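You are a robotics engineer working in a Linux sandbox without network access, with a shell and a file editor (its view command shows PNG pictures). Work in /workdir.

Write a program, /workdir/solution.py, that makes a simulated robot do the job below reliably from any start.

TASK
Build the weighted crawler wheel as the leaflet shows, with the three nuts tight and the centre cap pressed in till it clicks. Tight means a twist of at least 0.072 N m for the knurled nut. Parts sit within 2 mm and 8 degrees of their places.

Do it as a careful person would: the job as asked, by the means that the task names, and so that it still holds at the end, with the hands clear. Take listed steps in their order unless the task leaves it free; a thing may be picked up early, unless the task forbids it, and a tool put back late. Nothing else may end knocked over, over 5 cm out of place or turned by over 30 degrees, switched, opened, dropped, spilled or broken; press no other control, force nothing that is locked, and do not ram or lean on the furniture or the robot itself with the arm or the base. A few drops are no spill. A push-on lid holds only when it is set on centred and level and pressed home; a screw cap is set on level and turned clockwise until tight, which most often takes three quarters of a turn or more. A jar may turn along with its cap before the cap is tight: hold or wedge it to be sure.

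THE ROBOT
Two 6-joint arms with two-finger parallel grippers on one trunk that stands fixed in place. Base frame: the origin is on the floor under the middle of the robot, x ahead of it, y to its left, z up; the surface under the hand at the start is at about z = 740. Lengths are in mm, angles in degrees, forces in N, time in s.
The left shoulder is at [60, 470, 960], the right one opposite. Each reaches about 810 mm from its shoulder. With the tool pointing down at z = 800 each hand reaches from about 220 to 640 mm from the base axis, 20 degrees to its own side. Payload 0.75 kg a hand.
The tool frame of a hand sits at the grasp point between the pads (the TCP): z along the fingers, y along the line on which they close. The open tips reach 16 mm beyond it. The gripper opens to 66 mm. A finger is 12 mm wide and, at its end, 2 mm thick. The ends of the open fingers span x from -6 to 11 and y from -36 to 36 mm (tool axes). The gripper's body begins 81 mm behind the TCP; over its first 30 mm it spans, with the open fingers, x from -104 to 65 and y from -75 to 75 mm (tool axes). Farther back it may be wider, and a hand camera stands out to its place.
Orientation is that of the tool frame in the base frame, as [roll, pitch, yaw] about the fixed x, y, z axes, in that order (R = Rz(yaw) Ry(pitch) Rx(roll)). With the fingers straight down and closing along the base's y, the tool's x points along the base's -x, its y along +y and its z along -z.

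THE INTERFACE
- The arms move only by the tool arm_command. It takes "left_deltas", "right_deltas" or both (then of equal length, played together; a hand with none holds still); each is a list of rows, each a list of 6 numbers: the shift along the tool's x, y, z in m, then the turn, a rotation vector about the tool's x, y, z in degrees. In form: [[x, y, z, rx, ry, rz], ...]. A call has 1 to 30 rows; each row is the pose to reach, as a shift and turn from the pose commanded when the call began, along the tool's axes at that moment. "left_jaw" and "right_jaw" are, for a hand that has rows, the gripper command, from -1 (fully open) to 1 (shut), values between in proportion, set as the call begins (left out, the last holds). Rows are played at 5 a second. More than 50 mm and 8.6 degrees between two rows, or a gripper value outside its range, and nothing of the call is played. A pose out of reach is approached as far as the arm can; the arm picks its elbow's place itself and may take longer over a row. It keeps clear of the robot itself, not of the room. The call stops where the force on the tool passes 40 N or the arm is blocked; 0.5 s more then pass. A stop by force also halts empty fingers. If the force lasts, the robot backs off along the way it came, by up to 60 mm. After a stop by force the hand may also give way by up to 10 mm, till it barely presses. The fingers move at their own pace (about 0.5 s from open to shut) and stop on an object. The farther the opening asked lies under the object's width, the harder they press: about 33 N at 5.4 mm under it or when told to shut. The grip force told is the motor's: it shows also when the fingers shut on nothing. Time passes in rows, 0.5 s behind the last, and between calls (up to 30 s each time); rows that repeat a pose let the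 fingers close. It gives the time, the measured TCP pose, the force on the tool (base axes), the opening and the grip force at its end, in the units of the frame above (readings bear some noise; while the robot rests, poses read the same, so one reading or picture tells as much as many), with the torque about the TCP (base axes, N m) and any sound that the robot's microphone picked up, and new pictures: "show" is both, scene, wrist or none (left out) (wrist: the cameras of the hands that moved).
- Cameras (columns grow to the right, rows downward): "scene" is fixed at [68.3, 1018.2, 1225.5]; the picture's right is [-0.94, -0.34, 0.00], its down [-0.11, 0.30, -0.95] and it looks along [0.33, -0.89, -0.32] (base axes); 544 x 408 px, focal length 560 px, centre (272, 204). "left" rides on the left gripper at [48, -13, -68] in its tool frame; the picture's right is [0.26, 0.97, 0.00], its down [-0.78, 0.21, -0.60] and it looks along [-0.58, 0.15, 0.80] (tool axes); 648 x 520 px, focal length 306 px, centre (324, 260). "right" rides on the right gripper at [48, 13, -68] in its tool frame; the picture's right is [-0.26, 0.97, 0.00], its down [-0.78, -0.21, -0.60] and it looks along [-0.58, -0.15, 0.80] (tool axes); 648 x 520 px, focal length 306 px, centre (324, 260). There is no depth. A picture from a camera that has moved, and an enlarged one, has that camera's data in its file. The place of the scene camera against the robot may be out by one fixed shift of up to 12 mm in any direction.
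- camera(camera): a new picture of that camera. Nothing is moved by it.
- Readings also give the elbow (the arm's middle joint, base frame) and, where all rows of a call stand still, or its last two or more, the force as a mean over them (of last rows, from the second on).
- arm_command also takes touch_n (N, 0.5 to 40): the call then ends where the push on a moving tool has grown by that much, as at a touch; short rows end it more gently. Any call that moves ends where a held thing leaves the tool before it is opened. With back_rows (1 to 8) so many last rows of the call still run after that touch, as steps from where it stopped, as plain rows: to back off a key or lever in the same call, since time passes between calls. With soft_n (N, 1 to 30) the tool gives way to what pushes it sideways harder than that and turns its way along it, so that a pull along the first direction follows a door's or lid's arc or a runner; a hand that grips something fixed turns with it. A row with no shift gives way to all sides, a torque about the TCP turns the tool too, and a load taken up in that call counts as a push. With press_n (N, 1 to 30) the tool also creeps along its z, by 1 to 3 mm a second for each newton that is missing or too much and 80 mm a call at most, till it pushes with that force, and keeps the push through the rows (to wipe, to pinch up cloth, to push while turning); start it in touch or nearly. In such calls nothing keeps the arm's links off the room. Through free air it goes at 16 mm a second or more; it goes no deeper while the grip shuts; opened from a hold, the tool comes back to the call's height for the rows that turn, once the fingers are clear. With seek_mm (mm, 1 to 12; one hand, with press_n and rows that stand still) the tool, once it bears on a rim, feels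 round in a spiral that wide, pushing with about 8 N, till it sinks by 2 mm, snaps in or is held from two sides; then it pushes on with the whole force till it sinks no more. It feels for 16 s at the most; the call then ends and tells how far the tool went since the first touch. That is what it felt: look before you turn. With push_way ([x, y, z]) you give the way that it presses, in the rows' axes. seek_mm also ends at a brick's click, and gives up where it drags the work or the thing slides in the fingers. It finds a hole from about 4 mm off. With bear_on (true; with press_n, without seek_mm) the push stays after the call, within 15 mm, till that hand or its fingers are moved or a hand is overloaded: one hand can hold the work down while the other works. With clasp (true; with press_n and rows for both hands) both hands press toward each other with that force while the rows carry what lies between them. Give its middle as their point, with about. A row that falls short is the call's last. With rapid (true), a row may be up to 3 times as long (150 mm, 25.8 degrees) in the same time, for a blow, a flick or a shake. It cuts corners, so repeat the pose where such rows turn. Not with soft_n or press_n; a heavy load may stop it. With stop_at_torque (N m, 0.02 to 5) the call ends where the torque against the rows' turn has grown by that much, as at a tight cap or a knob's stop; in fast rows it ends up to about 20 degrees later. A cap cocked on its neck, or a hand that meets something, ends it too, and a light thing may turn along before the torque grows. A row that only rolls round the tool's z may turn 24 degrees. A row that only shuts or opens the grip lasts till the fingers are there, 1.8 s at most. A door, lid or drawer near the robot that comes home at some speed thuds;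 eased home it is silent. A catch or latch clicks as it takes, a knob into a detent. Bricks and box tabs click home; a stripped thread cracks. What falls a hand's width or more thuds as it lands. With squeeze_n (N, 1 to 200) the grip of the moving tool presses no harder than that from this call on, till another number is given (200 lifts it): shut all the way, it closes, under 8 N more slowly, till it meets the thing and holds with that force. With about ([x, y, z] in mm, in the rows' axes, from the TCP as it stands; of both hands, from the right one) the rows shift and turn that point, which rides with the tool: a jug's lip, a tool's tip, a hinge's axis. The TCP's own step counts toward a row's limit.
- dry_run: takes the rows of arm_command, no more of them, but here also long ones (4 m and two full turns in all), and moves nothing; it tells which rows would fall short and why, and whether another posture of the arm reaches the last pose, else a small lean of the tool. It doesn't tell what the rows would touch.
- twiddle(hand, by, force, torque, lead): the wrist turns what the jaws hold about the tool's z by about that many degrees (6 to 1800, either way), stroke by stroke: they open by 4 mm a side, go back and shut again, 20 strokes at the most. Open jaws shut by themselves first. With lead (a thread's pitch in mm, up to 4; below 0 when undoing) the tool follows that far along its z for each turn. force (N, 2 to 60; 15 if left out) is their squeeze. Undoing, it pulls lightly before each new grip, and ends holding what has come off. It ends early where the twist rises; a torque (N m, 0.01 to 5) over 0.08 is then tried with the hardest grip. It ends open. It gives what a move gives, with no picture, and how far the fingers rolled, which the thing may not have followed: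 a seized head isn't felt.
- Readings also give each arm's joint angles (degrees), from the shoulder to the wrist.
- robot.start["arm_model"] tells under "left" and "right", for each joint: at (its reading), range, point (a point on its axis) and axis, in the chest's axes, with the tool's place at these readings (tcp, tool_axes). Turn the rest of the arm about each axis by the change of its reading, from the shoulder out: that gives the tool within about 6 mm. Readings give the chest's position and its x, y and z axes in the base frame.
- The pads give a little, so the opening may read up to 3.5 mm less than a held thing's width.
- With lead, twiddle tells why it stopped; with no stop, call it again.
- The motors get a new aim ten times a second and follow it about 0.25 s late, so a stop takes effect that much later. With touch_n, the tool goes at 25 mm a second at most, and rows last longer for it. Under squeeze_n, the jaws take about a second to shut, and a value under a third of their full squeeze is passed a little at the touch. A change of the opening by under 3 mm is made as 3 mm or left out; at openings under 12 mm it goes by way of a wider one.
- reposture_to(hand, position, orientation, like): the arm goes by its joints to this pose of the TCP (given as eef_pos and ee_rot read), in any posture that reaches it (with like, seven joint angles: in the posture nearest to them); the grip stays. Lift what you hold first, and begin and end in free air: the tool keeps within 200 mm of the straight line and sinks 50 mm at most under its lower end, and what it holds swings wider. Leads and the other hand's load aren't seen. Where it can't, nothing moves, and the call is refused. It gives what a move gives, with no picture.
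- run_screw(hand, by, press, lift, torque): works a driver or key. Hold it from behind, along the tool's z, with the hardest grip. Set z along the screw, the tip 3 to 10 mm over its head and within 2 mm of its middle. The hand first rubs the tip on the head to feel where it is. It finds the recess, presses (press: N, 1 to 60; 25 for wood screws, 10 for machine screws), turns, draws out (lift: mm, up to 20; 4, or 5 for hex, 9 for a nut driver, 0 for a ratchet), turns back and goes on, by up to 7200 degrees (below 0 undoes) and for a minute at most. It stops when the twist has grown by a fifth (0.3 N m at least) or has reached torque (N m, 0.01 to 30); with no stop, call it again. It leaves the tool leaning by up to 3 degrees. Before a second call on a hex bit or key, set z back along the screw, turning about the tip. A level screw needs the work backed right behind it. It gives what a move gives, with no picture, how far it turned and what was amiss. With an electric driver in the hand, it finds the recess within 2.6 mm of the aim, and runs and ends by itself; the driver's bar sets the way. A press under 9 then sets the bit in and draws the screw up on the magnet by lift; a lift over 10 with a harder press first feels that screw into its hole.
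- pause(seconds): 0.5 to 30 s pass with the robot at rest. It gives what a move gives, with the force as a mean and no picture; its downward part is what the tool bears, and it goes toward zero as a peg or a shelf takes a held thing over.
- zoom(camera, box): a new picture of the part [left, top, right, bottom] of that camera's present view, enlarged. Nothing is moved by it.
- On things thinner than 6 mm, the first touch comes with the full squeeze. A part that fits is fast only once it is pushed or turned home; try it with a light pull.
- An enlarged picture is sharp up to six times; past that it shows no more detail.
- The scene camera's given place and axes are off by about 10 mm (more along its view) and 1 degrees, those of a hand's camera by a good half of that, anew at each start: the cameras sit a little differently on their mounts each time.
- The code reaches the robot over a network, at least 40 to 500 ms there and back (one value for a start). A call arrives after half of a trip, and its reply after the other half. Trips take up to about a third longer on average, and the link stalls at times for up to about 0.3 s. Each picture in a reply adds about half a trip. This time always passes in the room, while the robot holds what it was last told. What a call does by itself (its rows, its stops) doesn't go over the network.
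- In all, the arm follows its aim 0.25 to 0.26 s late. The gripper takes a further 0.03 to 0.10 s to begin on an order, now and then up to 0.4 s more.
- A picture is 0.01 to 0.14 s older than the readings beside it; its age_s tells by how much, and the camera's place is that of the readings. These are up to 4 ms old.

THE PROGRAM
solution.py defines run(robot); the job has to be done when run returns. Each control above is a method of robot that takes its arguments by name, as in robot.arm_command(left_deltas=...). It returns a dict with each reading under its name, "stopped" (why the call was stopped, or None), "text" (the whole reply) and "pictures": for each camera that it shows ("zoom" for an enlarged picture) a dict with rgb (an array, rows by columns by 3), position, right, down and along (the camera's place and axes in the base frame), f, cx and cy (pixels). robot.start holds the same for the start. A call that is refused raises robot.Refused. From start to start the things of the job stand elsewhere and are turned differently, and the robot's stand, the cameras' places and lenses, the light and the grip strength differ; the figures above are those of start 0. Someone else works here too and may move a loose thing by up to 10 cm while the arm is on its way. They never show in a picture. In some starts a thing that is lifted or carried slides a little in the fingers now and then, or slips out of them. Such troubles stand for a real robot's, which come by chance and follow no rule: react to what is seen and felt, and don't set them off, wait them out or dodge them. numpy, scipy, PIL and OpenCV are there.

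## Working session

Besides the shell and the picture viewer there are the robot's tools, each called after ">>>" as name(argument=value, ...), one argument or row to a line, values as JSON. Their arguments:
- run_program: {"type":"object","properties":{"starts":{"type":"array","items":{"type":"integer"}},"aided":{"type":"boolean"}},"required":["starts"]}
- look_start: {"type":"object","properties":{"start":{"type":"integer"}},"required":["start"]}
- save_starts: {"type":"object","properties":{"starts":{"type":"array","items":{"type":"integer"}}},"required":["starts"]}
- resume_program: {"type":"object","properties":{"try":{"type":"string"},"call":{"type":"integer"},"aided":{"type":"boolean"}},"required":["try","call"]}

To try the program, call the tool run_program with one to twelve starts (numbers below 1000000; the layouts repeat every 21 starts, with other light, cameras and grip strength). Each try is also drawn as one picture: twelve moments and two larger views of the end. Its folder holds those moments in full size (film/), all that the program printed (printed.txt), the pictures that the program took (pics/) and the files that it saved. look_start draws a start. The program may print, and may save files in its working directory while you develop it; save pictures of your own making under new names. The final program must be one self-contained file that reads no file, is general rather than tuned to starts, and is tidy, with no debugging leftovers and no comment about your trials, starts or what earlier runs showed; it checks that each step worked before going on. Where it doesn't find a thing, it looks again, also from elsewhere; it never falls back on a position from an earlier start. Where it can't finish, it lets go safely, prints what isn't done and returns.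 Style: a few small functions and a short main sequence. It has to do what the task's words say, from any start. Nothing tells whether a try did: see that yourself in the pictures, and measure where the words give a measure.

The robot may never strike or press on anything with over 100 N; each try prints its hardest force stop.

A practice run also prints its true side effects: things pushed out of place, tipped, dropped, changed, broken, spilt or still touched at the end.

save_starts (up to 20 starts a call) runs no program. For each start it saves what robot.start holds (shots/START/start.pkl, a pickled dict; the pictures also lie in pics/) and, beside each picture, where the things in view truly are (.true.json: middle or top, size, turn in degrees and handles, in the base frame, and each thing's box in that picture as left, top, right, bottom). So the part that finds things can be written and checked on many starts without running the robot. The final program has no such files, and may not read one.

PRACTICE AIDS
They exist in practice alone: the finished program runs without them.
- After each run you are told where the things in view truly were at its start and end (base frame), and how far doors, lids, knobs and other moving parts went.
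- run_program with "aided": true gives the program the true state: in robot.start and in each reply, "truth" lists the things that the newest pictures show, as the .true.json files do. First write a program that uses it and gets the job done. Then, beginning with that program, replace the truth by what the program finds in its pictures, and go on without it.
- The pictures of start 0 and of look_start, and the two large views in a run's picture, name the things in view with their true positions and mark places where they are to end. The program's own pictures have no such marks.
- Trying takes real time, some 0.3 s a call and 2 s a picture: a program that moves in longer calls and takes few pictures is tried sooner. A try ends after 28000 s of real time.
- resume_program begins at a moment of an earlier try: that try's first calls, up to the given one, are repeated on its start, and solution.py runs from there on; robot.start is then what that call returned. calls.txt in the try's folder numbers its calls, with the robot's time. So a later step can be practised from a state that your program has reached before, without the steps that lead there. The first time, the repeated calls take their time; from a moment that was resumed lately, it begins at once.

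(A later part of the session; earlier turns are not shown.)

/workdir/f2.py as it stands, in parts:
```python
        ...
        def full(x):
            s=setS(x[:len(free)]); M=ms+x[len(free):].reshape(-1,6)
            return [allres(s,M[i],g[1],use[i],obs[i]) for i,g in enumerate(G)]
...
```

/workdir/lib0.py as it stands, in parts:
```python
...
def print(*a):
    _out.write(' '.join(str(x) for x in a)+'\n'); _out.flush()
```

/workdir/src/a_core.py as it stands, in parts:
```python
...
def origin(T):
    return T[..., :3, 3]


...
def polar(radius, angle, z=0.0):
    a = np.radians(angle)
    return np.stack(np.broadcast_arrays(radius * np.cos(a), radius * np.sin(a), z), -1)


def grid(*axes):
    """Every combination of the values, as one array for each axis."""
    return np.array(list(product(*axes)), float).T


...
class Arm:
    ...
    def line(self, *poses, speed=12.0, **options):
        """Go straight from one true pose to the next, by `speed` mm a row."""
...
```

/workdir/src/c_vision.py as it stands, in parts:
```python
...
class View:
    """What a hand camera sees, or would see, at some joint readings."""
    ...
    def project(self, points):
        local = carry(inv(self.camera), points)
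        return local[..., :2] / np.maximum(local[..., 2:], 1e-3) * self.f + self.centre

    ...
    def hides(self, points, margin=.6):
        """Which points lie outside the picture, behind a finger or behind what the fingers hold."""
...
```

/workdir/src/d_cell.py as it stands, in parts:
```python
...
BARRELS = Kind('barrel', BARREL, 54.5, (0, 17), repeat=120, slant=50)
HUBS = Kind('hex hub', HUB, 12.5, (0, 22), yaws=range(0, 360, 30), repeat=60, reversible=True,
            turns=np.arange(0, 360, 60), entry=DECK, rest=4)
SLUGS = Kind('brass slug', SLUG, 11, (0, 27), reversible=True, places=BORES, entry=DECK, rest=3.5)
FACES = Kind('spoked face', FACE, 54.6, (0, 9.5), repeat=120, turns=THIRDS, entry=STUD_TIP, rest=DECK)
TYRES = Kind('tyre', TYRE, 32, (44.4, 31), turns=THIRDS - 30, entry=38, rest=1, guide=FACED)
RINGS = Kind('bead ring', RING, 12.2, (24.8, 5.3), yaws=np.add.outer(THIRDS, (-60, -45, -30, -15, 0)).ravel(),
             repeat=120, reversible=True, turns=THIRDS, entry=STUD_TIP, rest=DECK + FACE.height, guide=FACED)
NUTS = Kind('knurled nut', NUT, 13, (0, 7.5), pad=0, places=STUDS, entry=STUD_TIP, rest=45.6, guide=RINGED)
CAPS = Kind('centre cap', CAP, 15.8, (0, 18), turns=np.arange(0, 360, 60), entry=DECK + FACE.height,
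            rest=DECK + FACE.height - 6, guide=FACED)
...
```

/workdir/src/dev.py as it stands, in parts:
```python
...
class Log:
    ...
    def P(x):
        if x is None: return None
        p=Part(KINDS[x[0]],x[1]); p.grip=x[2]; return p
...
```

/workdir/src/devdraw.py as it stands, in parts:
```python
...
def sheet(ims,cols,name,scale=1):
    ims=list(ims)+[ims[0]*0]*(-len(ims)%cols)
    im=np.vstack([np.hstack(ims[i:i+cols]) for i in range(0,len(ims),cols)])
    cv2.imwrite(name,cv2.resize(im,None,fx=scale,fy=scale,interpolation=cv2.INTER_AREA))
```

>>> run_program(
  starts=[63,65,66,67,68,70,72,75,76,77,78,80],
  aided=true,
)

```text
start 63: the program ran to its end; ended at 141 s after 77 calls; force stops 0; side effects: none; picture: runs/028_start63/film.png
truly, at the start (base frame, mm): wheel barrel middle [568.0, -83.0, 765.0], turned -81.0 degrees; brass slug middle [506.0, 118.0, 762.0], turned -89.0 degrees; brass slug middle [533.0, -192.0, 755.0], turned 91.0 degrees; brass slug middle [550.0, 63.0, 762.0], turned 147.0 degrees; brass slug middle [514.0, -154.0, 755.0], turned 52.0 degrees; brass slug middle [584.0, 31.0, 762.0], turned 30.0 degrees; brass slug middle [477.0, -70.0, 755.0], turned -99.0 degrees; hex hub middle [600.0, 144.0, 760.0], turned 173.0 degrees; spoked face middle [466.0, 282.0, 747.0], turned -108.0 degrees; crawler tyre middle [590.0, -288.0, 768.0], turned -86.0 degrees; bead ring middle [464.0, -288.0, 757.0], turned -92.0 degrees; knurled nut middle [436.0, -503.0, 745.0], turned 152.0 degrees; knurled nut middle [316.0, -277.0, 745.0], turned 169.0 degrees; knurled nut middle [279.0, -330.0, 745.0], turned -46.0 degrees; centre cap middle [437.0, -445.0, 755.0], turned 78.0 degrees; wheel weight board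 middle [536.0, 108.0, 747.0], turned -89.0 degrees
truly, at the end (base frame, mm): wheel barrel middle [568.0, -83.0, 765.0], turned -81.0 degrees; brass slug middle [506.0, 118.0, 762.0], turned -89.0 degrees; brass slug middle [533.0, -192.0, 755.0], turned 91.0 degrees; brass slug middle [550.0, 63.0, 762.0], turned 147.0 degrees; brass slug middle [514.0, -154.0, 755.0], turned 52.0 degrees; brass slug middle [584.0, 31.0, 762.0], turned 30.0 degrees; brass slug middle [477.0, -70.0, 755.0], turned -99.0 degrees; hex hub middle [600.0, 144.0, 760.0], turned 173.0 degrees; spoked face middle [466.0, 282.0, 747.0], turned -108.0 degrees; crawler tyre middle [590.0, -288.0, 768.0], turned -86.0 degrees; bead ring middle [464.0, -288.0, 757.0], turned -92.0 degrees; knurled nut middle [436.0, -503.0, 745.0], turned 152.0 degrees; knurled nut middle [316.0, -277.0, 745.0], turned 169.0 degrees; knurled nut middle [279.0, -330.0, 745.0], turned -46.0 degrees; centre cap middle [437.0, -445.0, 755.0], turned 78.0 degrees; wheel weight board middle [536.0, 108.0, 747.0], turned -89.0 degrees

start 65: the program ran to its end; ended at 147 s after 76 calls; force stops 0; side effects: none; picture: runs/028_start65/film.png
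truly, at the start (base frame, mm): wheel barrel middle [546.0, -16.0, 765.0], turned -77.0 degrees; brass slug middle [498.0, 229.0, 762.0], turned -90.0 degrees; brass slug middle [667.0, 287.0, 755.0], turned 95.0 degrees; brass slug middle [324.0, 249.0, 755.0], turned 26.0 degrees; brass slug middle [414.0, 108.0, 762.0], turned -85.0 degrees; brass slug middle [542.0, 272.0, 762.0], turned 97.0 degrees; brass slug middle [390.0, 39.0, 755.0], turned 50.0 degrees; hex hub middle [541.0, 48.0, 753.0], turned 36.0 degrees; spoked face middle [397.0, 375.0, 747.0], turned 180.0 degrees; crawler tyre middle [350.0, -116.0, 761.0], turned -2.0 degrees; bead ring middle [460.0, -196.0, 757.0], turned -90.0 degrees; knurled nut middle [461.0, -95.0, 745.0], turned 79.0 degrees; knurled nut middle [392.0, -30.0, 745.0], turned 68.0 degrees; knurled nut middle [474.0, 31.0, 745.0], turned 76.0 degrees; centre cap middle [556.0, -392.0, 748.0], turned 31.0 degrees; wheel weight board middle [528.0, 219.0, 747.0], turned -90.0 degrees
truly, at the end (base frame, mm): wheel barrel middle [546.0, -16.0, 765.0], turned -77.0 degrees; brass slug middle [498.0, 229.0, 762.0], turned -90.0 degrees; brass slug middle [667.0, 287.0, 755.0], turned 95.0 degrees; brass slug middle [324.0, 249.0, 755.0], turned 26.0 degrees; brass slug middle [414.0, 108.0, 762.0], turned -85.0 degrees; brass slug middle [542.0, 272.0, 762.0], turned 97.0 degrees; brass slug middle [390.0, 39.0, 755.0], turned 50.0 degrees; hex hub middle [541.0, 48.0, 753.0], turned 36.0 degrees; spoked face middle [397.0, 375.0, 747.0], turned 180.0 degrees; crawler tyre middle [350.0, -116.0, 761.0], turned -2.0 degrees; bead ring middle [460.0, -196.0, 757.0], turned -90.0 degrees; knurled nut middle [461.0, -95.0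, 745.0], turned 79.0 degrees; knurled nut middle [392.0, -30.0, 745.0], turned 68.0 degrees; knurled nut middle [474.0, 31.0, 745.0], turned 76.0 degrees; centre cap middle [556.0, -392.0, 748.0], turned 31.0 degrees; wheel weight board middle [528.0, 219.0, 747.0], turned -90.0 degrees

start 66: the program ran to its end; ended at 141 s after 76 calls; force stops 0; side effects: none; picture: runs/028_start66/film.png
truly, at the start (base frame, mm): wheel barrel middle [556.0, -10.0, 765.0], turned -80.0 degrees; brass slug middle [498.0, 229.0, 762.0], turned -90.0 degrees; brass slug middle [402.0, -6.0, 755.0], turned 155.0 degrees; brass slug middle [382.0, 367.0, 755.0], turned 135.0 degrees; brass slug middle [395.0, -46.0, 755.0], turned 103.0 degrees; brass slug middle [462.0, 315.0, 762.0], turned -158.0 degrees; brass slug middle [425.0, 309.0, 762.0], turned -177.0 degrees; hex hub middle [387.0, 232.0, 746.0], turned 83.0 degrees; spoked face middle [588.0, 154.0, 754.0], turned 165.0 degrees; crawler tyre middle [576.0, -127.0, 768.0], turned -179.0 degrees; bead ring middle [464.0, -177.0, 757.0], turned -87.0 degrees; knurled nut middle [333.0, -187.0, 745.0], turned 62.0 degrees; knurled nut middle [621.0, -378.0, 745.0], turned 122.0 degrees; centre cap middle [350.0, -143.0, 748.0], turned -176.0 degrees; wheel weight board middle [528.0, 219.0, 747.0], turned -90.0 degrees; wheel tyre board middle [534.0, -228.0, 747.0], turned -87.0 degrees
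truly, at the end (base frame, mm): wheel barrel middle [556.0, -10.0, 765.0], turned -80.0 degrees; brass slug middle [498.0, 229.0, 762.0], turned -90.0 degrees; brass slug middle [402.0, -6.0, 755.0], turned 155.0 degrees; brass slug middle [382.0, 367.0, 755.0], turned 135.0 degrees; brass slug middle [395.0, -46.0, 755.0], turned 103.0 degrees; brass slug middle [462.0, 315.0, 762.0], turned -158.0 degrees; brass slug middle [425.0, 309.0, 762.0], turned -177.0 degrees; hex hub middle [387.0, 232.0, 746.0], turned 83.0 degrees; spoked face middle [588.0, 154.0, 754.0], turned 165.0 degrees; crawler tyre middle [576.0, -127.0, 768.0], turned -179.0 degrees; bead ring middle [464.0, -177.0, 757.0], turned -87.0 degrees; knurled nut middle [333.0, -187.0, 745.0], turned 62.0 degrees; knurled nut middle [621.0, -378.0, 745.0], turned 122.0 degrees; knurled nut middle [536.0, -374.0, 745.0], turned 143.0 degrees; centre cap middle [350.0, -143.0, 748.0], turned -176.0 degrees; wheel weight board middle [528.0, 219.0, 747.0], turned -90.0 degrees

start 67: the program ran to its end; ended at 134 s after 77 calls; force stops 0; side effects: none; picture: runs/028_start67/film.png
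truly, at the start (base frame, mm): wheel barrel middle [537.0, -3.0, 765.0], turned -89.0 degrees; brass slug middle [499.0, 248.0, 762.0], turned -90.0 degrees; brass slug middle [416.0, 82.0, 755.0], turned -69.0 degrees; brass slug middle [526.0, 307.0, 762.0], turned -135.0 degrees; brass slug middle [513.0, 183.0, 762.0], turned 122.0 degrees; brass slug middle [371.0, -103.0, 755.0], turned -151.0 degrees; brass slug middle [389.0, 221.0, 745.0], turned -89.0 degrees; hex hub middle [580.0, 166.0, 760.0], turned -43.0 degrees; spoked face middle [614.0, 237.0, 754.0], turned -136.0 degrees; crawler tyre middle [580.0, -241.0, 768.0], turned -88.0 degrees; bead ring middle [465.0, -215.0, 757.0], turned -88.0 degrees; knurled nut middle [648.0, -82.0, 745.0], turned -133.0 degrees; knurled nut middle [726.0, -288.0, 745.0], turned 100.0 degrees; knurled nut middle [451.0, -368.0, 752.0], turned 77.0 degrees; centre cap middle [498.0, -118.0, 748.0], turned -24.0 degrees; wheel weight board middle [529.0, 238.0, 747.0], turned -90.0 degrees
truly, at the end (base frame, mm): wheel barrel middle [537.0, -3.0, 765.0], turned -89.0 degrees; brass slug middle [499.0, 248.0, 762.0], turned -90.0 degrees; brass slug middle [416.0, 82.0, 755.0], turned -69.0 degrees; brass slug middle [526.0, 307.0, 762.0], turned -135.0 degrees; brass slug middle [513.0, 183.0, 762.0], turned 122.0 degrees; brass slug middle [371.0, -103.0, 755.0], turned -151.0 degrees; brass slug middle [389.0, 221.0, 745.0], turned -89.0 degrees; hex hub middle [580.0, 166.0, 760.0], turned -43.0 degrees; spoked face middle [614.0, 237.0, 754.0], turned -136.0 degrees; crawler tyre middle [580.0, -241.0, 768.0], turned -88.0 degrees; bead ring middle [465.0, -215.0, 757.0], turned -88.0 degrees; knurled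 nut middle [648.0, -82.0, 745.0], turned -133.0 degrees; knurled nut middle [726.0, -288.0, 745.0], turned 100.0 degrees; knurled nut middle [451.0, -368.0, 752.0], turned 77.0 degrees; centre cap middle [498.0, -118.0, 748.0], turned -24.0 degrees; wheel weight board middle [529.0, 238.0, 747.0], turned -90.0 degrees

start 68: the program ran to its end; ended at 141 s after 76 calls; force stops 0; side effects: none; picture: runs/028_start68/film.png
truly, at the start (base frame, mm): wheel barrel middle [524.0, -23.0, 765.0], turned -103.0 degrees; brass slug middle [499.0, 232.0, 762.0], turned -88.0 degrees; brass slug middle [624.0, 112.0, 762.0], turned 79.0 degrees; brass slug middle [595.0, 174.0, 762.0], turned 79.0 degrees; brass slug middle [598.0, 138.0, 762.0], turned -52.0 degrees; brass slug middle [582.0, 215.0, 762.0], turned 132.0 degrees; brass slug middle [335.0, 83.0, 755.0], turned -79.0 degrees; hex hub middle [644.0, 218.0, 760.0], turned -72.0 degrees; spoked face middle [387.0, 19.0, 747.0], turned -104.0 degrees; crawler tyre middle [574.0, -226.0, 768.0], turned -90.0 degrees; bead ring middle [460.0, -196.0, 757.0], turned -90.0 degrees; knurled nut middle [488.0, -247.0, 752.0], turned 88.0 degrees; knurled nut middle [507.0, -312.0, 752.0], turned -70.0 degrees; knurled nut middle [398.0, -353.0, 746.0], turned -89.0 degrees; centre cap middle [551.0, -378.0, 748.0], turned -94.0 degrees; wheel tyre board middle [528.0, -251.0, 747.0], turned -90.0 degrees
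truly, at the end (base frame, mm): wheel barrel middle [524.0, -23.0, 765.0], turned -103.0 degrees; brass slug middle [499.0, 232.0, 762.0], turned -88.0 degrees; brass slug middle [624.0, 112.0, 762.0], turned 79.0 degrees; brass slug middle [595.0, 174.0, 762.0], turned 79.0 degrees; brass slug middle [598.0, 138.0, 762.0], turned -52.0 degrees; brass slug middle [582.0, 215.0, 762.0], turned 132.0 degrees; brass slug middle [335.0, 83.0, 755.0], turned -79.0 degrees; hex hub middle [644.0, 218.0, 760.0], turned -72.0 degrees; spoked face middle [387.0, 19.0, 747.0], turned -104.0 degrees; crawler tyre middle [574.0, -226.0, 768.0], turned -90.0 degrees; bead ring middle [460.0, -196.0, 757.0], turned -90.0 degrees; knurled nut middle [488.0, -247.0, 752.0], turned 88.0 degrees; knurled nut middle [507.0, -312.0, 752.0], turned -70.0 degrees; knurled nut middle [398.0, -353.0, 746.0], turned -89.0 degrees; centre cap middle [551.0, -378.0, 748.0], turned -94.0 degrees; wheel weight board middle [529.0, 223.0, 747.0], turned -88.0 degrees

start 70: the program ran to its end; ended at 139 s after 77 calls; force stops 0; side effects: none; picture: runs/028_start70/film.png
truly, at the start (base frame, mm): wheel barrel middle [558.0, -36.0, 765.0], turned -77.0 degrees; brass slug middle [498.0, 229.0, 762.0], turned -90.0 degrees; brass slug middle [643.0, 105.0, 762.0], turned 5.0 degrees; brass slug middle [487.0, 71.0, 755.0], turned -129.0 degrees; brass slug middle [434.0, 108.0, 762.0], turned 44.0 degrees; brass slug middle [456.0, 34.0, 755.0], turned -35.0 degrees; brass slug middle [475.0, 259.0, 762.0], turned 78.0 degrees; hex hub middle [619.0, -57.0, 753.0], turned 180.0 degrees; spoked face middle [358.0, 134.0, 747.0], turned 146.0 degrees; crawler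 tyre middle [554.0, -199.0, 768.0], turned -90.0 degrees; bead ring middle [440.0, -169.0, 757.0], turned -90.0 degrees; knurled nut middle [457.0, -437.0, 752.0], turned -147.0 degrees; knurled nut middle [462.0, -283.0, 752.0], turned 71.0 degrees; knurled nut middle [415.0, -307.0, 752.0], turned 1.0 degrees; centre cap middle [479.0, -79.0, 748.0], turned -28.0 degrees; wheel tyre board middle [508.0, -224.0, 747.0], turned -90.0 degrees
truly, at the end (base frame, mm): wheel barrel middle [558.0, -36.0, 765.0], turned -77.0 degrees; brass slug middle [498.0, 229.0, 762.0], turned -90.0 degrees; brass slug middle [643.0, 105.0, 762.0], turned 5.0 degrees; brass slug middle [487.0, 71.0, 755.0], turned -129.0 degrees; brass slug middle [434.0, 108.0, 762.0], turned 44.0 degrees; brass slug middle [456.0, 34.0, 755.0], turned -35.0 degrees; brass slug middle [475.0, 259.0, 762.0], turned 78.0 degrees; hex hub middle [619.0, -57.0, 753.0], turned 180.0 degrees; spoked face middle [358.0, 134.0, 747.0], turned 146.0 degrees; crawler tyre middle [554.0, -199.0, 768.0], turned -90.0 degrees; bead ring middle [440.0, -169.0, 757.0], turned -90.0 degrees; knurled nut middle [457.0, -437.0, 752.0], turned -147.0 degrees; knurled nut middle [462.0, -283.0, 752.0], turned 71.0 degrees; knurled nut middle [415.0, -307.0, 752.0], turned 1.0 degrees; centre cap middle [479.0, -79.0, 748.0], turned -28.0 degrees; wheel weight board middle [528.0, 219.0, 747.0], turned -90.0 degrees

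start 72: the program ran to its end; ended at 140 s after 78 calls; force stops 0; side effects: none; picture: runs/028_start72/film.png
truly, at the start (base frame, mm): wheel barrel middle [532.0, -68.0, 765.0], turned -89.0 degrees; brass slug middle [504.0, 158.0, 762.0], turned -88.0 degrees; brass slug middle [648.0, -139.0, 755.0], turned 142.0 degrees; brass slug middle [609.0, 79.0, 762.0], turned 155.0 degrees; brass slug middle [386.0, -52.0, 755.0], turned -137.0 degrees; brass slug middle [463.0, -124.0, 755.0], turned -37.0 degrees; brass slug middle [504.0, -133.0, 755.0], turned 117.0 degrees; hex hub middle [527.0, 262.0, 760.0], turned 173.0 degrees; spoked face middle [586.0, 19.0, 751.0], turned 120.0 degrees; crawler tyre middle [566.0, -295.0, 768.0], turned -92.0 degrees; bead ring middle [453.0, -261.0, 757.0], turned -92.0 degrees; knurled nut middle [494.0, -481.0, 752.0], turned -84.0 degrees; knurled nut middle [501.0, -211.0, 752.0], turned -65.0 degrees; knurled nut middle [395.0, -88.0, 745.0], turned -108.0 degrees; centre cap middle [606.0, -160.0, 748.0], turned -168.0 degrees; wheel weight board middle [535.0, 149.0, 747.0], turned -88.0 degrees
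truly, at the end (base frame, mm): wheel barrel middle [532.0, -68.0, 765.0], turned -89.0 degrees; brass slug middle [504.0, 158.0, 762.0], turned -88.0 degrees; brass slug middle [648.0, -139.0, 755.0], turned 142.0 degrees; brass slug middle [609.0, 79.0, 762.0], turned 155.0 degrees; brass slug middle [386.0, -52.0, 755.0], turned -137.0 degrees; brass slug middle [463.0, -124.0, 755.0], turned -37.0 degrees; brass slug middle [504.0, -133.0, 755.0], turned 117.0 degrees; hex hub middle [527.0, 262.0, 760.0], turned 173.0 degrees; spoked face middle [586.0, 19.0, 751.0], turned 120.0 degrees; crawler tyre middle [566.0, -295.0, 768.0], turned -92.0 degrees; bead ring middle [453.0, -261.0, 757.0], turned -92.0 degrees; knurled nut middle [494.0, -481.0, 752.0], turned -84.0 degrees; knurled nut middle [501.0, -211.0, 752.0], turned -65.0 degrees; knurled nut middle [395.0, -88.0, 745.0], turned -108.0 degrees; centre cap middle [606.0, -160.0, 748.0], turned -168.0 degrees; wheel weight board middle [535.0, 149.0, 747.0], turned -88.0 degrees

start 75: the program ran to its end; ended at 159 s after 76 calls; force stops 0; side effects: none; picture: runs/028_start75/film.png
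truly, at the start (base frame, mm): wheel barrel middle [534.0, -27.0, 765.0], turned -106.0 degrees; brass slug middle [498.0, 229.0, 762.0], turned -90.0 degrees; brass slug middle [412.0, 277.0, 762.0], turned 8.0 degrees; brass slug middle [298.0, 280.0, 755.0], turned 25.0 degrees; brass slug middle [695.0, 273.0, 755.0], turned -178.0 degrees; brass slug middle [584.0, 53.0, 755.0], turned 155.0 degrees; brass slug middle [317.0, 193.0, 755.0], turned -71.0 degrees; hex hub middle [518.0, 303.0, 760.0], turned 9.0 degrees; spoked face middle [616.0, 313.0, 754.0], turned 65.0 degrees; crawler tyre middle [391.0, 0.0, 761.0], turned -88.0 degrees; bead ring middle [462.0, -189.0, 757.0], turned -89.0 degrees; knurled nut middle [557.0, -146.0, 752.0], turned -43.0 degrees; knurled nut middle [423.0, -418.0, 745.0], turned 110.0 degrees; centre cap middle [377.0, -290.0, 748.0], turned 59.0 degrees; wheel weight board middle [528.0, 219.0, 747.0], turned -90.0 degrees; wheel tyre board middle [531.0, -243.0, 747.0], turned -89.0 degrees
truly, at the end (base frame, mm): wheel barrel middle [534.0, -27.0, 765.0], turned -106.0 degrees; brass slug middle [498.0, 229.0, 762.0], turned -90.0 degrees; brass slug middle [412.0, 277.0, 762.0], turned 8.0 degrees; brass slug middle [298.0, 280.0, 755.0], turned 25.0 degrees; brass slug middle [695.0, 273.0, 755.0], turned -178.0 degrees; brass slug middle [584.0, 53.0, 755.0], turned 155.0 degrees; brass slug middle [317.0, 193.0, 755.0], turned -71.0 degrees; hex hub middle [518.0, 303.0, 760.0], turned 9.0 degrees; spoked face middle [616.0, 313.0, 754.0], turned 65.0 degrees; crawler tyre middle [391.0, 0.0, 761.0], turned -88.0 degrees; bead ring middle [462.0, -189.0, 757.0], turned -89.0 degrees; knurled nut middle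 [557.0, -146.0, 752.0], turned -43.0 degrees; knurled nut middle [508.0, -319.0, 752.0], turned -176.0 degrees; knurled nut middle [423.0, -418.0, 745.0], turned 110.0 degrees; centre cap middle [377.0, -290.0, 748.0], turned 59.0 degrees; wheel weight board middle [528.0, 219.0, 747.0], turned -90.0 degrees

start 76: the program ran to its end; ended at 151 s after 76 calls; force stops 0; side effects: none; picture: runs/028_start76/film.png
truly, at the start (base frame, mm): wheel barrel middle [543.0, -44.0, 765.0], turned -77.0 degrees; brass slug middle [508.0, 219.0, 762.0], turned -91.0 degrees; brass slug middle [530.0, 26.0, 755.0], turned -67.0 degrees; brass slug middle [365.0, 50.0, 755.0], turned -43.0 degrees; brass slug middle [475.0, 39.0, 755.0], turned 38.0 degrees; brass slug middle [584.0, 283.0, 762.0], turned -179.0 degrees; brass slug middle [398.0, 189.0, 745.0], turned 88.0 degrees; hex hub middle [402.0, 306.0, 746.0], turned 85.0 degrees; spoked face middle [615.0, 129.0, 754.0], turned 158.0 degrees; crawler tyre middle [664.0, -351.0, 767.0], turned -87.0 degrees; bead ring middle [460.0, -196.0, 757.0], turned -90.0 degrees; knurled nut middle [395.0, -221.0, 746.0], turned -90.0 degrees; knurled nut middle [496.0, -298.0, 752.0], turned 173.0 degrees; knurled nut middle [566.0, -351.0, 752.0], turned 153.0 degrees; centre cap middle [618.0, -110.0, 748.0], turned -136.0 degrees; wheel weight board middle [537.0, 208.0, 747.0], turned -91.0 degrees
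truly, at the end (base frame, mm): wheel barrel middle [543.0, -44.0, 765.0], turned -77.0 degrees; brass slug middle [508.0, 219.0, 762.0], turned -91.0 degrees; brass slug middle [530.0, 26.0, 755.0], turned -67.0 degrees; brass slug middle [365.0, 50.0, 755.0], turned -43.0 degrees; brass slug middle [475.0, 39.0, 755.0], turned 38.0 degrees; brass slug middle [584.0, 283.0, 762.0], turned -179.0 degrees; brass slug middle [398.0, 189.0, 745.0], turned 88.0 degrees; hex hub middle [402.0, 306.0, 746.0], turned 85.0 degrees; spoked face middle [615.0, 129.0, 754.0], turned 158.0 degrees; crawler tyre middle [664.0, -351.0, 767.0], turned -87.0 degrees; bead ring middle [460.0, -196.0, 757.0], turned -90.0 degrees; knurled nut middle [395.0, -221.0, 746.0], turned -90.0 degrees; knurled nut middle [496.0, -298.0, 752.0], turned 173.0 degrees; knurled nut middle [566.0, -351.0, 752.0], turned 153.0 degrees; centre cap middle [618.0, -110.0, 748.0], turned -136.0 degrees; wheel weight board middle [537.0, 208.0, 747.0], turned -91.0 degrees

start 77: the program ran to its end; ended at 130 s after 77 calls; force stops 0; side effects: none; picture: runs/028_start77/film.png
truly, at the start (base frame, mm): wheel barrel middle [538.0, 12.0, 765.0], turned -89.0 degrees; brass slug middle [504.0, 228.0, 762.0], turned -92.0 degrees; brass slug middle [455.0, 37.0, 755.0], turned -113.0 degrees; brass slug middle [355.0, 46.0, 755.0], turned 42.0 degrees; brass slug middle [423.0, 238.0, 762.0], turned -13.0 degrees; brass slug middle [488.0, 72.0, 755.0], turned 107.0 degrees; brass slug middle [440.0, 305.0, 762.0], turned -4.0 degrees; hex hub middle [274.0, 236.0, 753.0], turned -18.0 degrees; spoked face middle [619.0, 85.0, 752.0], turned -79.0 degrees; crawler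 tyre middle [574.0, -211.0, 768.0], turned -93.0 degrees; bead ring middle [461.0, -175.0, 757.0], turned -93.0 degrees; knurled nut middle [506.0, -79.0, 745.0], turned -155.0 degrees; knurled nut middle [741.0, -358.0, 745.0], turned -96.0 degrees; knurled nut middle [279.0, -234.0, 745.0], turned -33.0 degrees; centre cap middle [525.0, -363.0, 748.0], turned 111.0 degrees; wheel weight board middle [534.0, 217.0, 747.0], turned -92.0 degrees
truly, at the end (base frame, mm): wheel barrel middle [538.0, 12.0, 765.0], turned -89.0 degrees; brass slug middle [504.0, 228.0, 762.0], turned -92.0 degrees; brass slug middle [455.0, 37.0, 755.0], turned -113.0 degrees; brass slug middle [355.0, 46.0, 755.0], turned 42.0 degrees; brass slug middle [423.0, 238.0, 762.0], turned -13.0 degrees; brass slug middle [488.0, 72.0, 755.0], turned 107.0 degrees; brass slug middle [440.0, 305.0, 762.0], turned -4.0 degrees; hex hub middle [274.0, 236.0, 753.0], turned -18.0 degrees; spoked face middle [619.0, 85.0, 752.0], turned -79.0 degrees; crawler tyre middle [574.0, -211.0, 768.0], turned -93.0 degrees; bead ring middle [461.0, -175.0, 757.0], turned -93.0 degrees; knurled nut middle [506.0, -79.0, 745.0], turned -155.0 degrees; knurled nut middle [741.0, -358.0, 745.0], turned -96.0 degrees; knurled nut middle [279.0, -234.0, 745.0], turned -33.0 degrees; centre cap middle [525.0, -363.0, 748.0], turned 111.0 degrees; wheel weight board middle [534.0, 217.0, 747.0], turned -92.0 degrees

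start 78: the program ran to its end; ended at 141 s after 76 calls; force stops 0; side effects: none; picture: runs/028_start78/film.png
truly, at the start (base frame, mm): wheel barrel middle [530.0, -42.0, 765.0], turned -82.0 degrees; brass slug middle [498.0, 179.0, 762.0], turned -90.0 degrees; brass slug middle [574.0, 180.0, 762.0], turned -24.0 degrees; brass slug middle [324.0, 45.0, 755.0], turned -116.0 degrees; brass slug middle [642.0, 31.0, 755.0], turned 8.0 degrees; brass slug middle [467.0, -66.0, 755.0], turned -70.0 degrees; brass slug middle [548.0, 301.0, 745.0], turned -1.0 degrees; hex hub middle [468.0, -120.0, 753.0], turned -153.0 degrees; spoked face middle [658.0, 222.0, 752.0], turned -149.0 degrees; crawler tyre middle [584.0, -239.0, 768.0], turned 161.0 degrees; bead ring middle [457.0, -243.0, 757.0], turned -92.0 degrees; knurled nut middle [647.0, -89.0, 745.0], turned -111.0 degrees; knurled nut middle [452.0, -296.0, 752.0], turned -56.0 degrees; knurled nut middle [577.0, -119.0, 745.0], turned -136.0 degrees; centre cap middle [517.0, -467.0, 750.0], turned 75.0 degrees; wheel tyre board middle [523.0, -300.0, 747.0], turned -92.0 degrees
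truly, at the end (base frame, mm): wheel barrel middle [530.0, -42.0, 765.0], turned -82.0 degrees; brass slug middle [498.0, 179.0, 762.0], turned -90.0 degrees; brass slug middle [574.0, 180.0, 762.0], turned -24.0 degrees; brass slug middle [324.0, 45.0, 755.0], turned -116.0 degrees; brass slug middle [642.0, 31.0, 755.0], turned 8.0 degrees; brass slug middle [467.0, -66.0, 755.0], turned -70.0 degrees; brass slug middle [548.0, 301.0, 745.0], turned -1.0 degrees; hex hub middle [468.0, -120.0, 753.0], turned -153.0 degrees; spoked face middle [658.0, 222.0, 752.0], turned -149.0 degrees; crawler tyre middle [584.0, -239.0, 768.0], turned 161.0 degrees; bead ring middle [457.0, -243.0, 757.0], turned -92.0 degrees; knurled nut middle [647.0, -89.0, 745.0], turned -111.0 degrees; knurled nut middle [452.0, -296.0, 752.0], turned -56.0 degrees; knurled nut middle [577.0, -119.0, 745.0], turned -136.0 degrees; centre cap middle [517.0, -467.0, 750.0], turned 75.0 degrees; wheel weight board middle [528.0, 169.0, 747.0], turned -90.0 degrees

start 80: the program ran to its end; ended at 141 s after 76 calls; force stops 0; side effects: none; picture: runs/028_start80/film.png
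truly, at the start (base frame, mm): wheel barrel middle [565.0, 8.0, 765.0], turned -73.0 degrees; brass slug middle [500.0, 239.0, 762.0], turned -90.0 degrees; brass slug middle [283.0, 169.0, 755.0], turned -20.0 degrees; brass slug middle [475.0, 117.0, 762.0], turned -164.0 degrees; brass slug middle [606.0, 302.0, 762.0], turned 90.0 degrees; brass slug middle [437.0, 46.0, 755.0], turned -57.0 degrees; brass slug middle [468.0, 368.0, 745.0], turned 180.0 degrees; hex hub middle [390.0, 355.0, 753.0], turned 10.0 degrees; spoked face middle [608.0, 184.0, 754.0], turned -77.0 degrees; crawler tyre middle [574.0, -226.0, 768.0], turned -90.0 degrees; bead ring middle [460.0, -196.0, 757.0], turned -90.0 degrees; knurled nut middle [370.0, 23.0, 745.0], turned 42.0 degrees; knurled nut middle [603.0, -382.0, 745.0], turned -39.0 degrees; knurled nut middle [653.0, -129.0, 746.0], turned 139.0 degrees; centre cap middle [573.0, -98.0, 748.0], turned 100.0 degrees; wheel weight board middle [530.0, 228.0, 747.0], turned -90.0 degrees
truly, at the end (base frame, mm): wheel barrel middle [565.0, 8.0, 765.0], turned -73.0 degrees; brass slug middle [500.0, 239.0, 762.0], turned -90.0 degrees; brass slug middle [283.0, 169.0, 755.0], turned -20.0 degrees; brass slug middle [475.0, 117.0, 762.0], turned -164.0 degrees; brass slug middle [606.0, 302.0, 762.0], turned 90.0 degrees; brass slug middle [437.0, 46.0, 755.0], turned -57.0 degrees; brass slug middle [468.0, 368.0, 745.0], turned 180.0 degrees; hex hub middle [390.0, 355.0, 753.0], turned 10.0 degrees; spoked face middle [608.0, 184.0, 754.0], turned -77.0 degrees; crawler tyre middle [574.0, -226.0, 768.0], turned -90.0 degrees; bead ring middle [460.0, -196.0, 757.0], turned -90.0 degrees; knurled nut middle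 [370.0, 23.0, 745.0], turned 42.0 degrees; knurled nut middle [603.0, -382.0, 745.0], turned -39.0 degrees; knurled nut middle [653.0, -129.0, 746.0], turned 139.0 degrees; centre cap middle [573.0, -98.0, 748.0], turned 100.0 degrees; wheel weight board middle [530.0, 228.0, 747.0], turned -90.0 degrees
```

```bash
cd /workdir; for d in runs/028_*; do echo $d $(grep -c barrel $d/dbg.txt) $(grep "mount\|offset\|====\|#" $d/dbg.txt | cut -d']' -f2- | tr '\n' ' ' | cut -c1-250); done
```

```text
runs/028_start63 10 mount 0.97 [-0.79 0.56 -2.81] mount 0.98 [ 1.92 -4.75 -7.98] offset [-0.81 4.04 0. ] ==== checkpoint seen 141.10
runs/028_start65 10 mount 0.97 [-6.84 0.02 9.06] mount 0.97 [ 0.06 -3.22 4.11] offset [ 1.4 -0.81 0. ] ==== checkpoint seen 146.50
runs/028_start66 10 mount 0.98 [-5.96 1.83 -4.45] mount 0.97 [ 0.45 -0.68 0.01] offset [2.91 0.5 0. ] ==== checkpoint seen 140.50
runs/028_start67 10 mount 0.97 [-3.73 0.77 -1.08] mount 0.96 [ 0.01 -1.97 0.4 ] offset [3.83 2.37 0. ] ==== checkpoint seen 133.90
runs/028_start68 10 mount 0.97 [-6.13 1.49 8.82] mount 0.97 [-9.52 -0.76 2.37] offset [-3.85 3.34 0. ] ==== checkpoint seen 140.60
runs/028_start70 10 mount 0.97 [-2.05 -1.27 8.59] mount 0.97 [-5.06 4.06 3.52] offset [5.84 2.91 0. ] ==== checkpoint seen 138.50
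runs/028_start72 10 mount 0.96 [-6.25 6.3 7.47] mount 0.97 [ 9.26 2.82 -7.51] offset [-2.92 -3.61 0. ] ==== checkpoint seen 140.20
runs/028_start75 10 mount 0.98 [-3.36 -0.47 -2.2 ] mount 0.99 [-3.56 -4.52 -3.55] offset [-1.44 9.46 0. ] ==== checkpoint seen 159.00
runs/028_start76 10 mount 0.97 [5.9 1.46 2.41] mount 0.97 [-4.18 3.39 9.94] offset [1.07 4.66 0. ] ==== checkpoint seen 151.30
runs/028_start77 10 mount 0.97 [1.81 1.45 5.36] mount 0.97 [-4.32 -0.69 3.39] offset [ 3.65 -1.56 0. ] ==== checkpoint seen 130.10
runs/028_start78 10 mount 0.97 [ 1.77 -4.7 -2.68] mount 0.97 [-8.59 -0.93 0.82] offset [4.71 3.14 0. ] ==== checkpoint seen 140.70
runs/028_start80 10 mount 0.98 [ 1.63 -1.47 -3.98] mount 0.98 [-0.8 3.16 1.87] offset [ 6.14 -6.04 0. ] ==== checkpoint seen 141.20
```

```bash
cd /workdir; cat > dv2.py <<'E'
for f in('a_core','b_shapes','c_vision','d_cell','e_survey','f_handle','devdraw'): exec(open(f'src/{f}.py').read())
import pickle,glob,time
np.set_printoptions(precision=2,suppress=True,linewidth=200)
def dbg(*a): pass
def show(*a): pass
def unpack(d):
    v=View.__new__(View); v.__dict__.update(d); v.load=None; v.arm=type('A',(),dict(mount=d['mount'],side=d['side'])); return v
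def load(s):
    d=pickle.load(open(glob.glob(f'runs/*_start{s}/data.pkl')[-1],'rb')); d['views']=[unpack(v) for v in d['views']]; return d
STARTS=[63,65,66,67,68,70,72,75,76,77,78,80]
NAMES={'brass slug':SLUGS,'hex hub':HUBS,'knurled nut':NUTS,'centre cap':CAPS,'spoked face':FACES,'bead ring':RINGS,'crawler tyre':TYRES,'wheel barrel':BARRELS}
E
cat > q4.py <<'E'
exec(open('dv2.py').read())
ims=[]
for s in STARTS:
    d=load(s); V=d['views']
    ims+= [V[3].rgb[:330,:,::-1],V[16].rgb[:330,:,::-1]]
sheet(ims,4,'v/a.png',.72)
E
python q4.py
```

```text
(no output)
```

View /workdir/v/a.png

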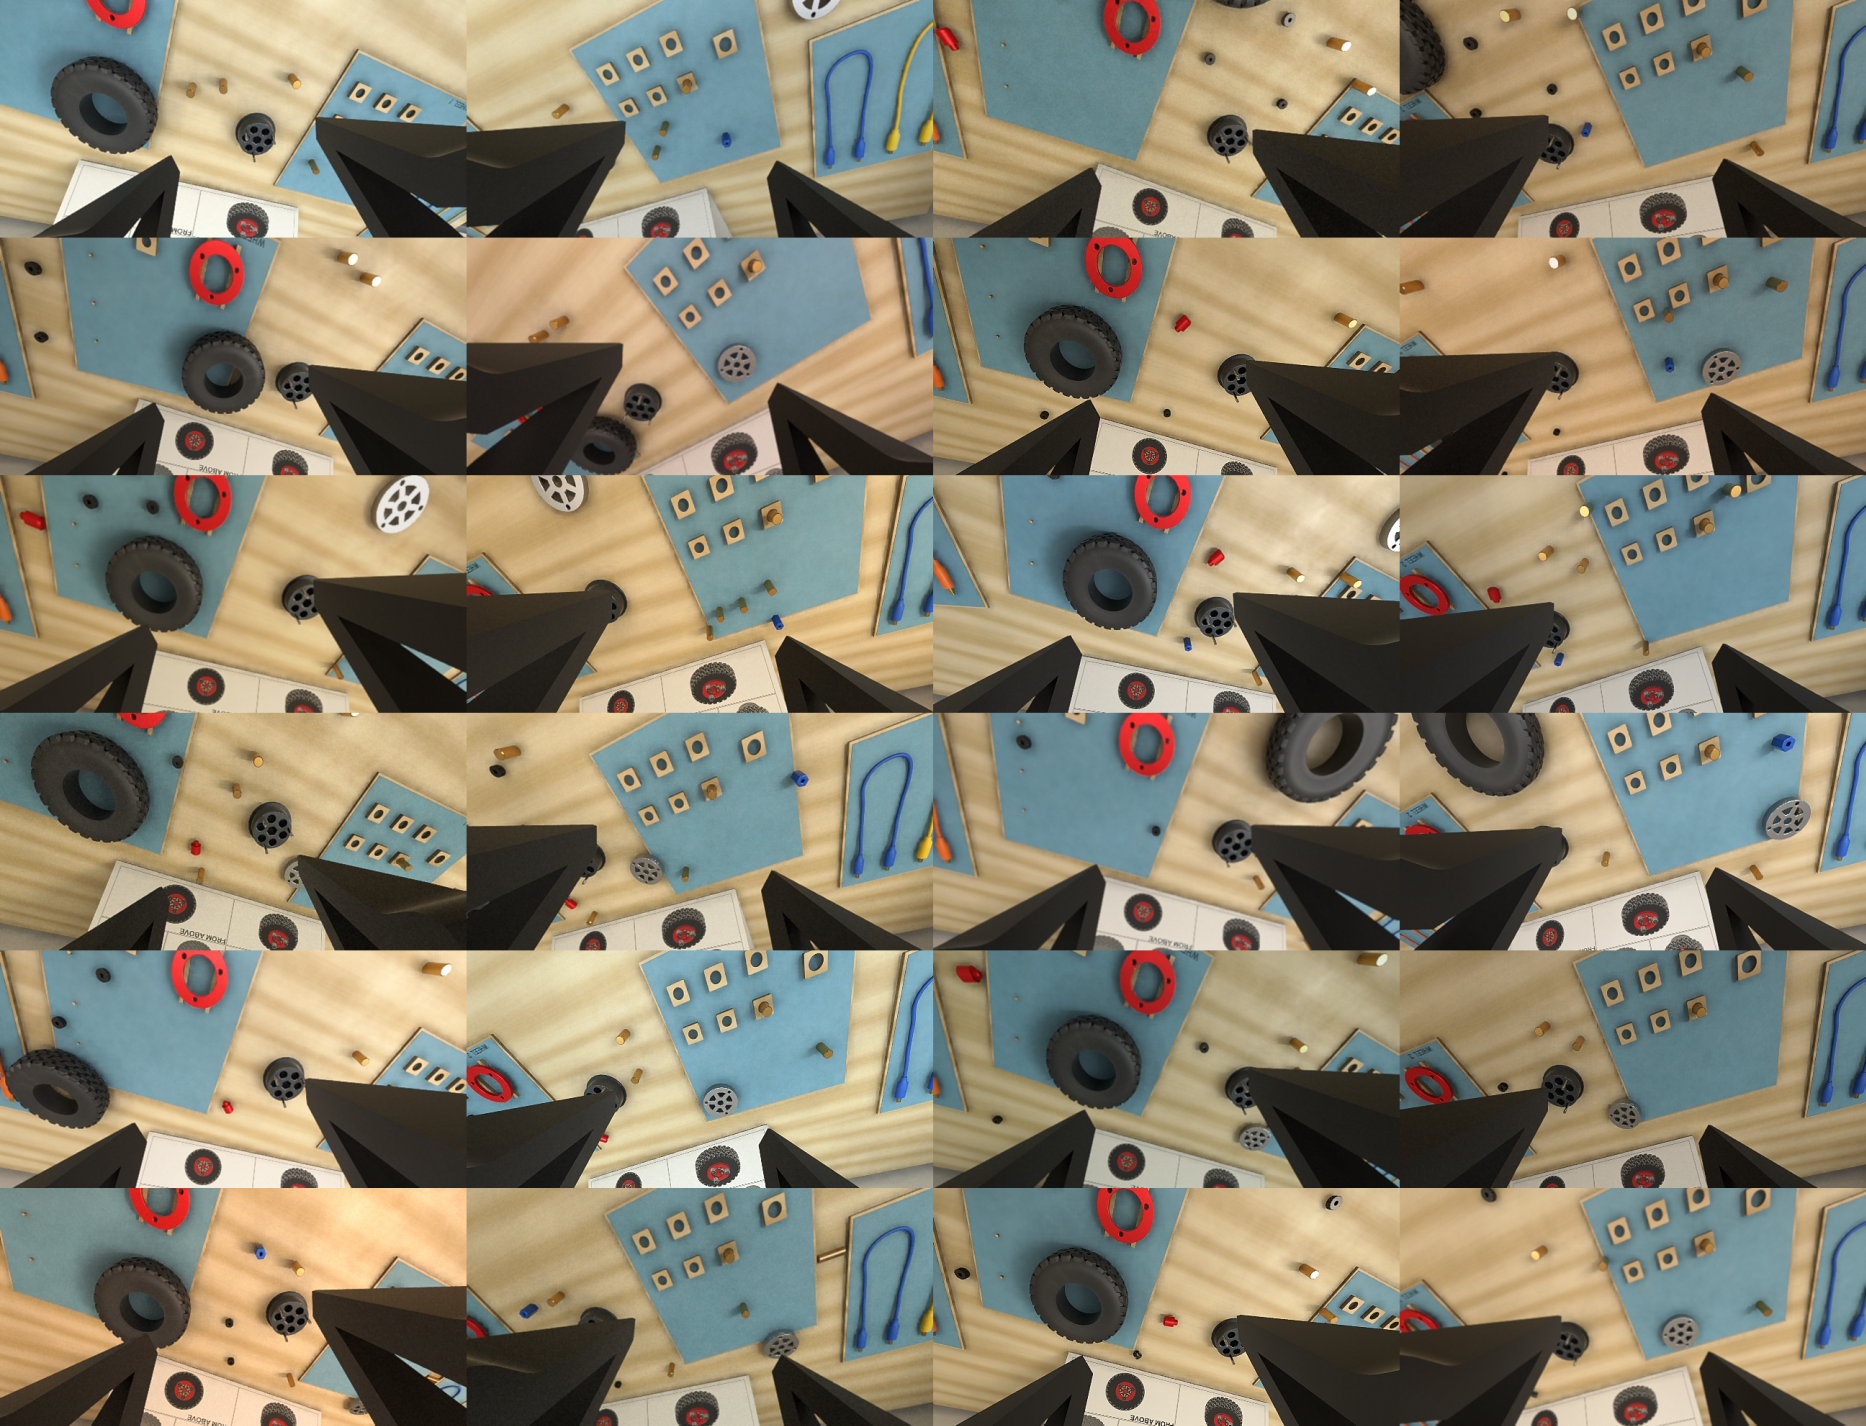

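```bash
cd /workdir; cat > q5.py <<'E'
exec(open('dv2.py').read())
import collections
S=collections.defaultdict(list)
rng=np.random.default_rng(0)
for s in STARTS:
    d=load(s); off=d['offset']
    for v in d['views'][2:]:
        im=np.log(cv2.GaussianBlur(v.rgb.astype(np.float32),(0,0),.7)+8)
        F=np.dstack([im[...,0]-im[...,1],im[...,1]-im[...,2],im[...,1]])
        x,y=grid(range(230,660,7),range(-600,600,7)); P=np.c_[x,y,0*x+744]
        ray=origin(v.camera)-P; ok=~v.hides(P,5)&(ray[:,2]/norm(ray,axis=1)>.6); P=P[ok]
        u=np.round(v.project(P)).astype(int); f=F[u[:,1],u[:,0]]
        w=f[(f[:,0]+f[:,1]>.15)&(f[:,2]>4.4)]; wood=np.median(w,0)
        S['wood0'].append(wood[None]); S['all'].append((f-wood)[rng.choice(len(f),200)])
        for t in v.truth:
            if t['name'] in NAMES:
                k=NAMES[t['name']]; c=np.array(t['centre'])+off
                if k.small: Q=c+rng.normal(0,1.8,(12,3))
                else: Q=c+polar({RINGS:25,TYRES:45,FACES:23,BARRELS:24}[k],np.arange(0,360,30),k.shape.height/2-3)
                ray=origin(v.camera)-Q; Q=Q[~v.hides(Q,5)&(ray[:,2]/norm(ray,axis=1)>.6)]
                u=np.round(v.project(Q)).astype(int); S[t['name']].append(F[u[:,1],u[:,0]]-wood)
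print(np.percentile(np.vstack(S.pop('wood0')),[0,5,50,95,100],axis=0))
ims=[]
for k,f in S.items():
    f=np.vstack(f); row=[]
    for (i,j) in((0,1),(3,2)):
        g=np.c_[f,f[:,0]+f[:,1]]
        im=np.full((300,400,3),255,np.uint8)
        for t in np.arange(-3,3.1,.5):
            cv2.line(im,(int(200+t*100),0),(int(200+t*100),300),(200,200,200) if t else (0,0,255)); cv2.line(im,(0,int(150-50*(j==2)-t*100)),(400,int(150-50*(j==2)-t*100)),(200,200,200) if t else (0,0,255))
        for a,b in g[:,(i,j)]:
            X,Y=int(200+a*100),int(150-50*(j==2)-b*100)
            if 0<=X<400 and 0<=Y<300: im[Y,X]=im[Y,X]*.4
        cv2.putText(im,k+(' a,b' if i==0 else ' a+b,L'),(5,15),0,.5,(0,0,0)); row.append(im)
    ims+=row
sheet(ims,4,'v/a.png',1)
E
python q5.py
```

```text
[[0.03 0.18 4.86]
 [0.07 0.21 5.01]
 [0.13 0.27 5.22]
 [0.2  0.34 5.42]
 [0.24 0.38 5.54]]
```

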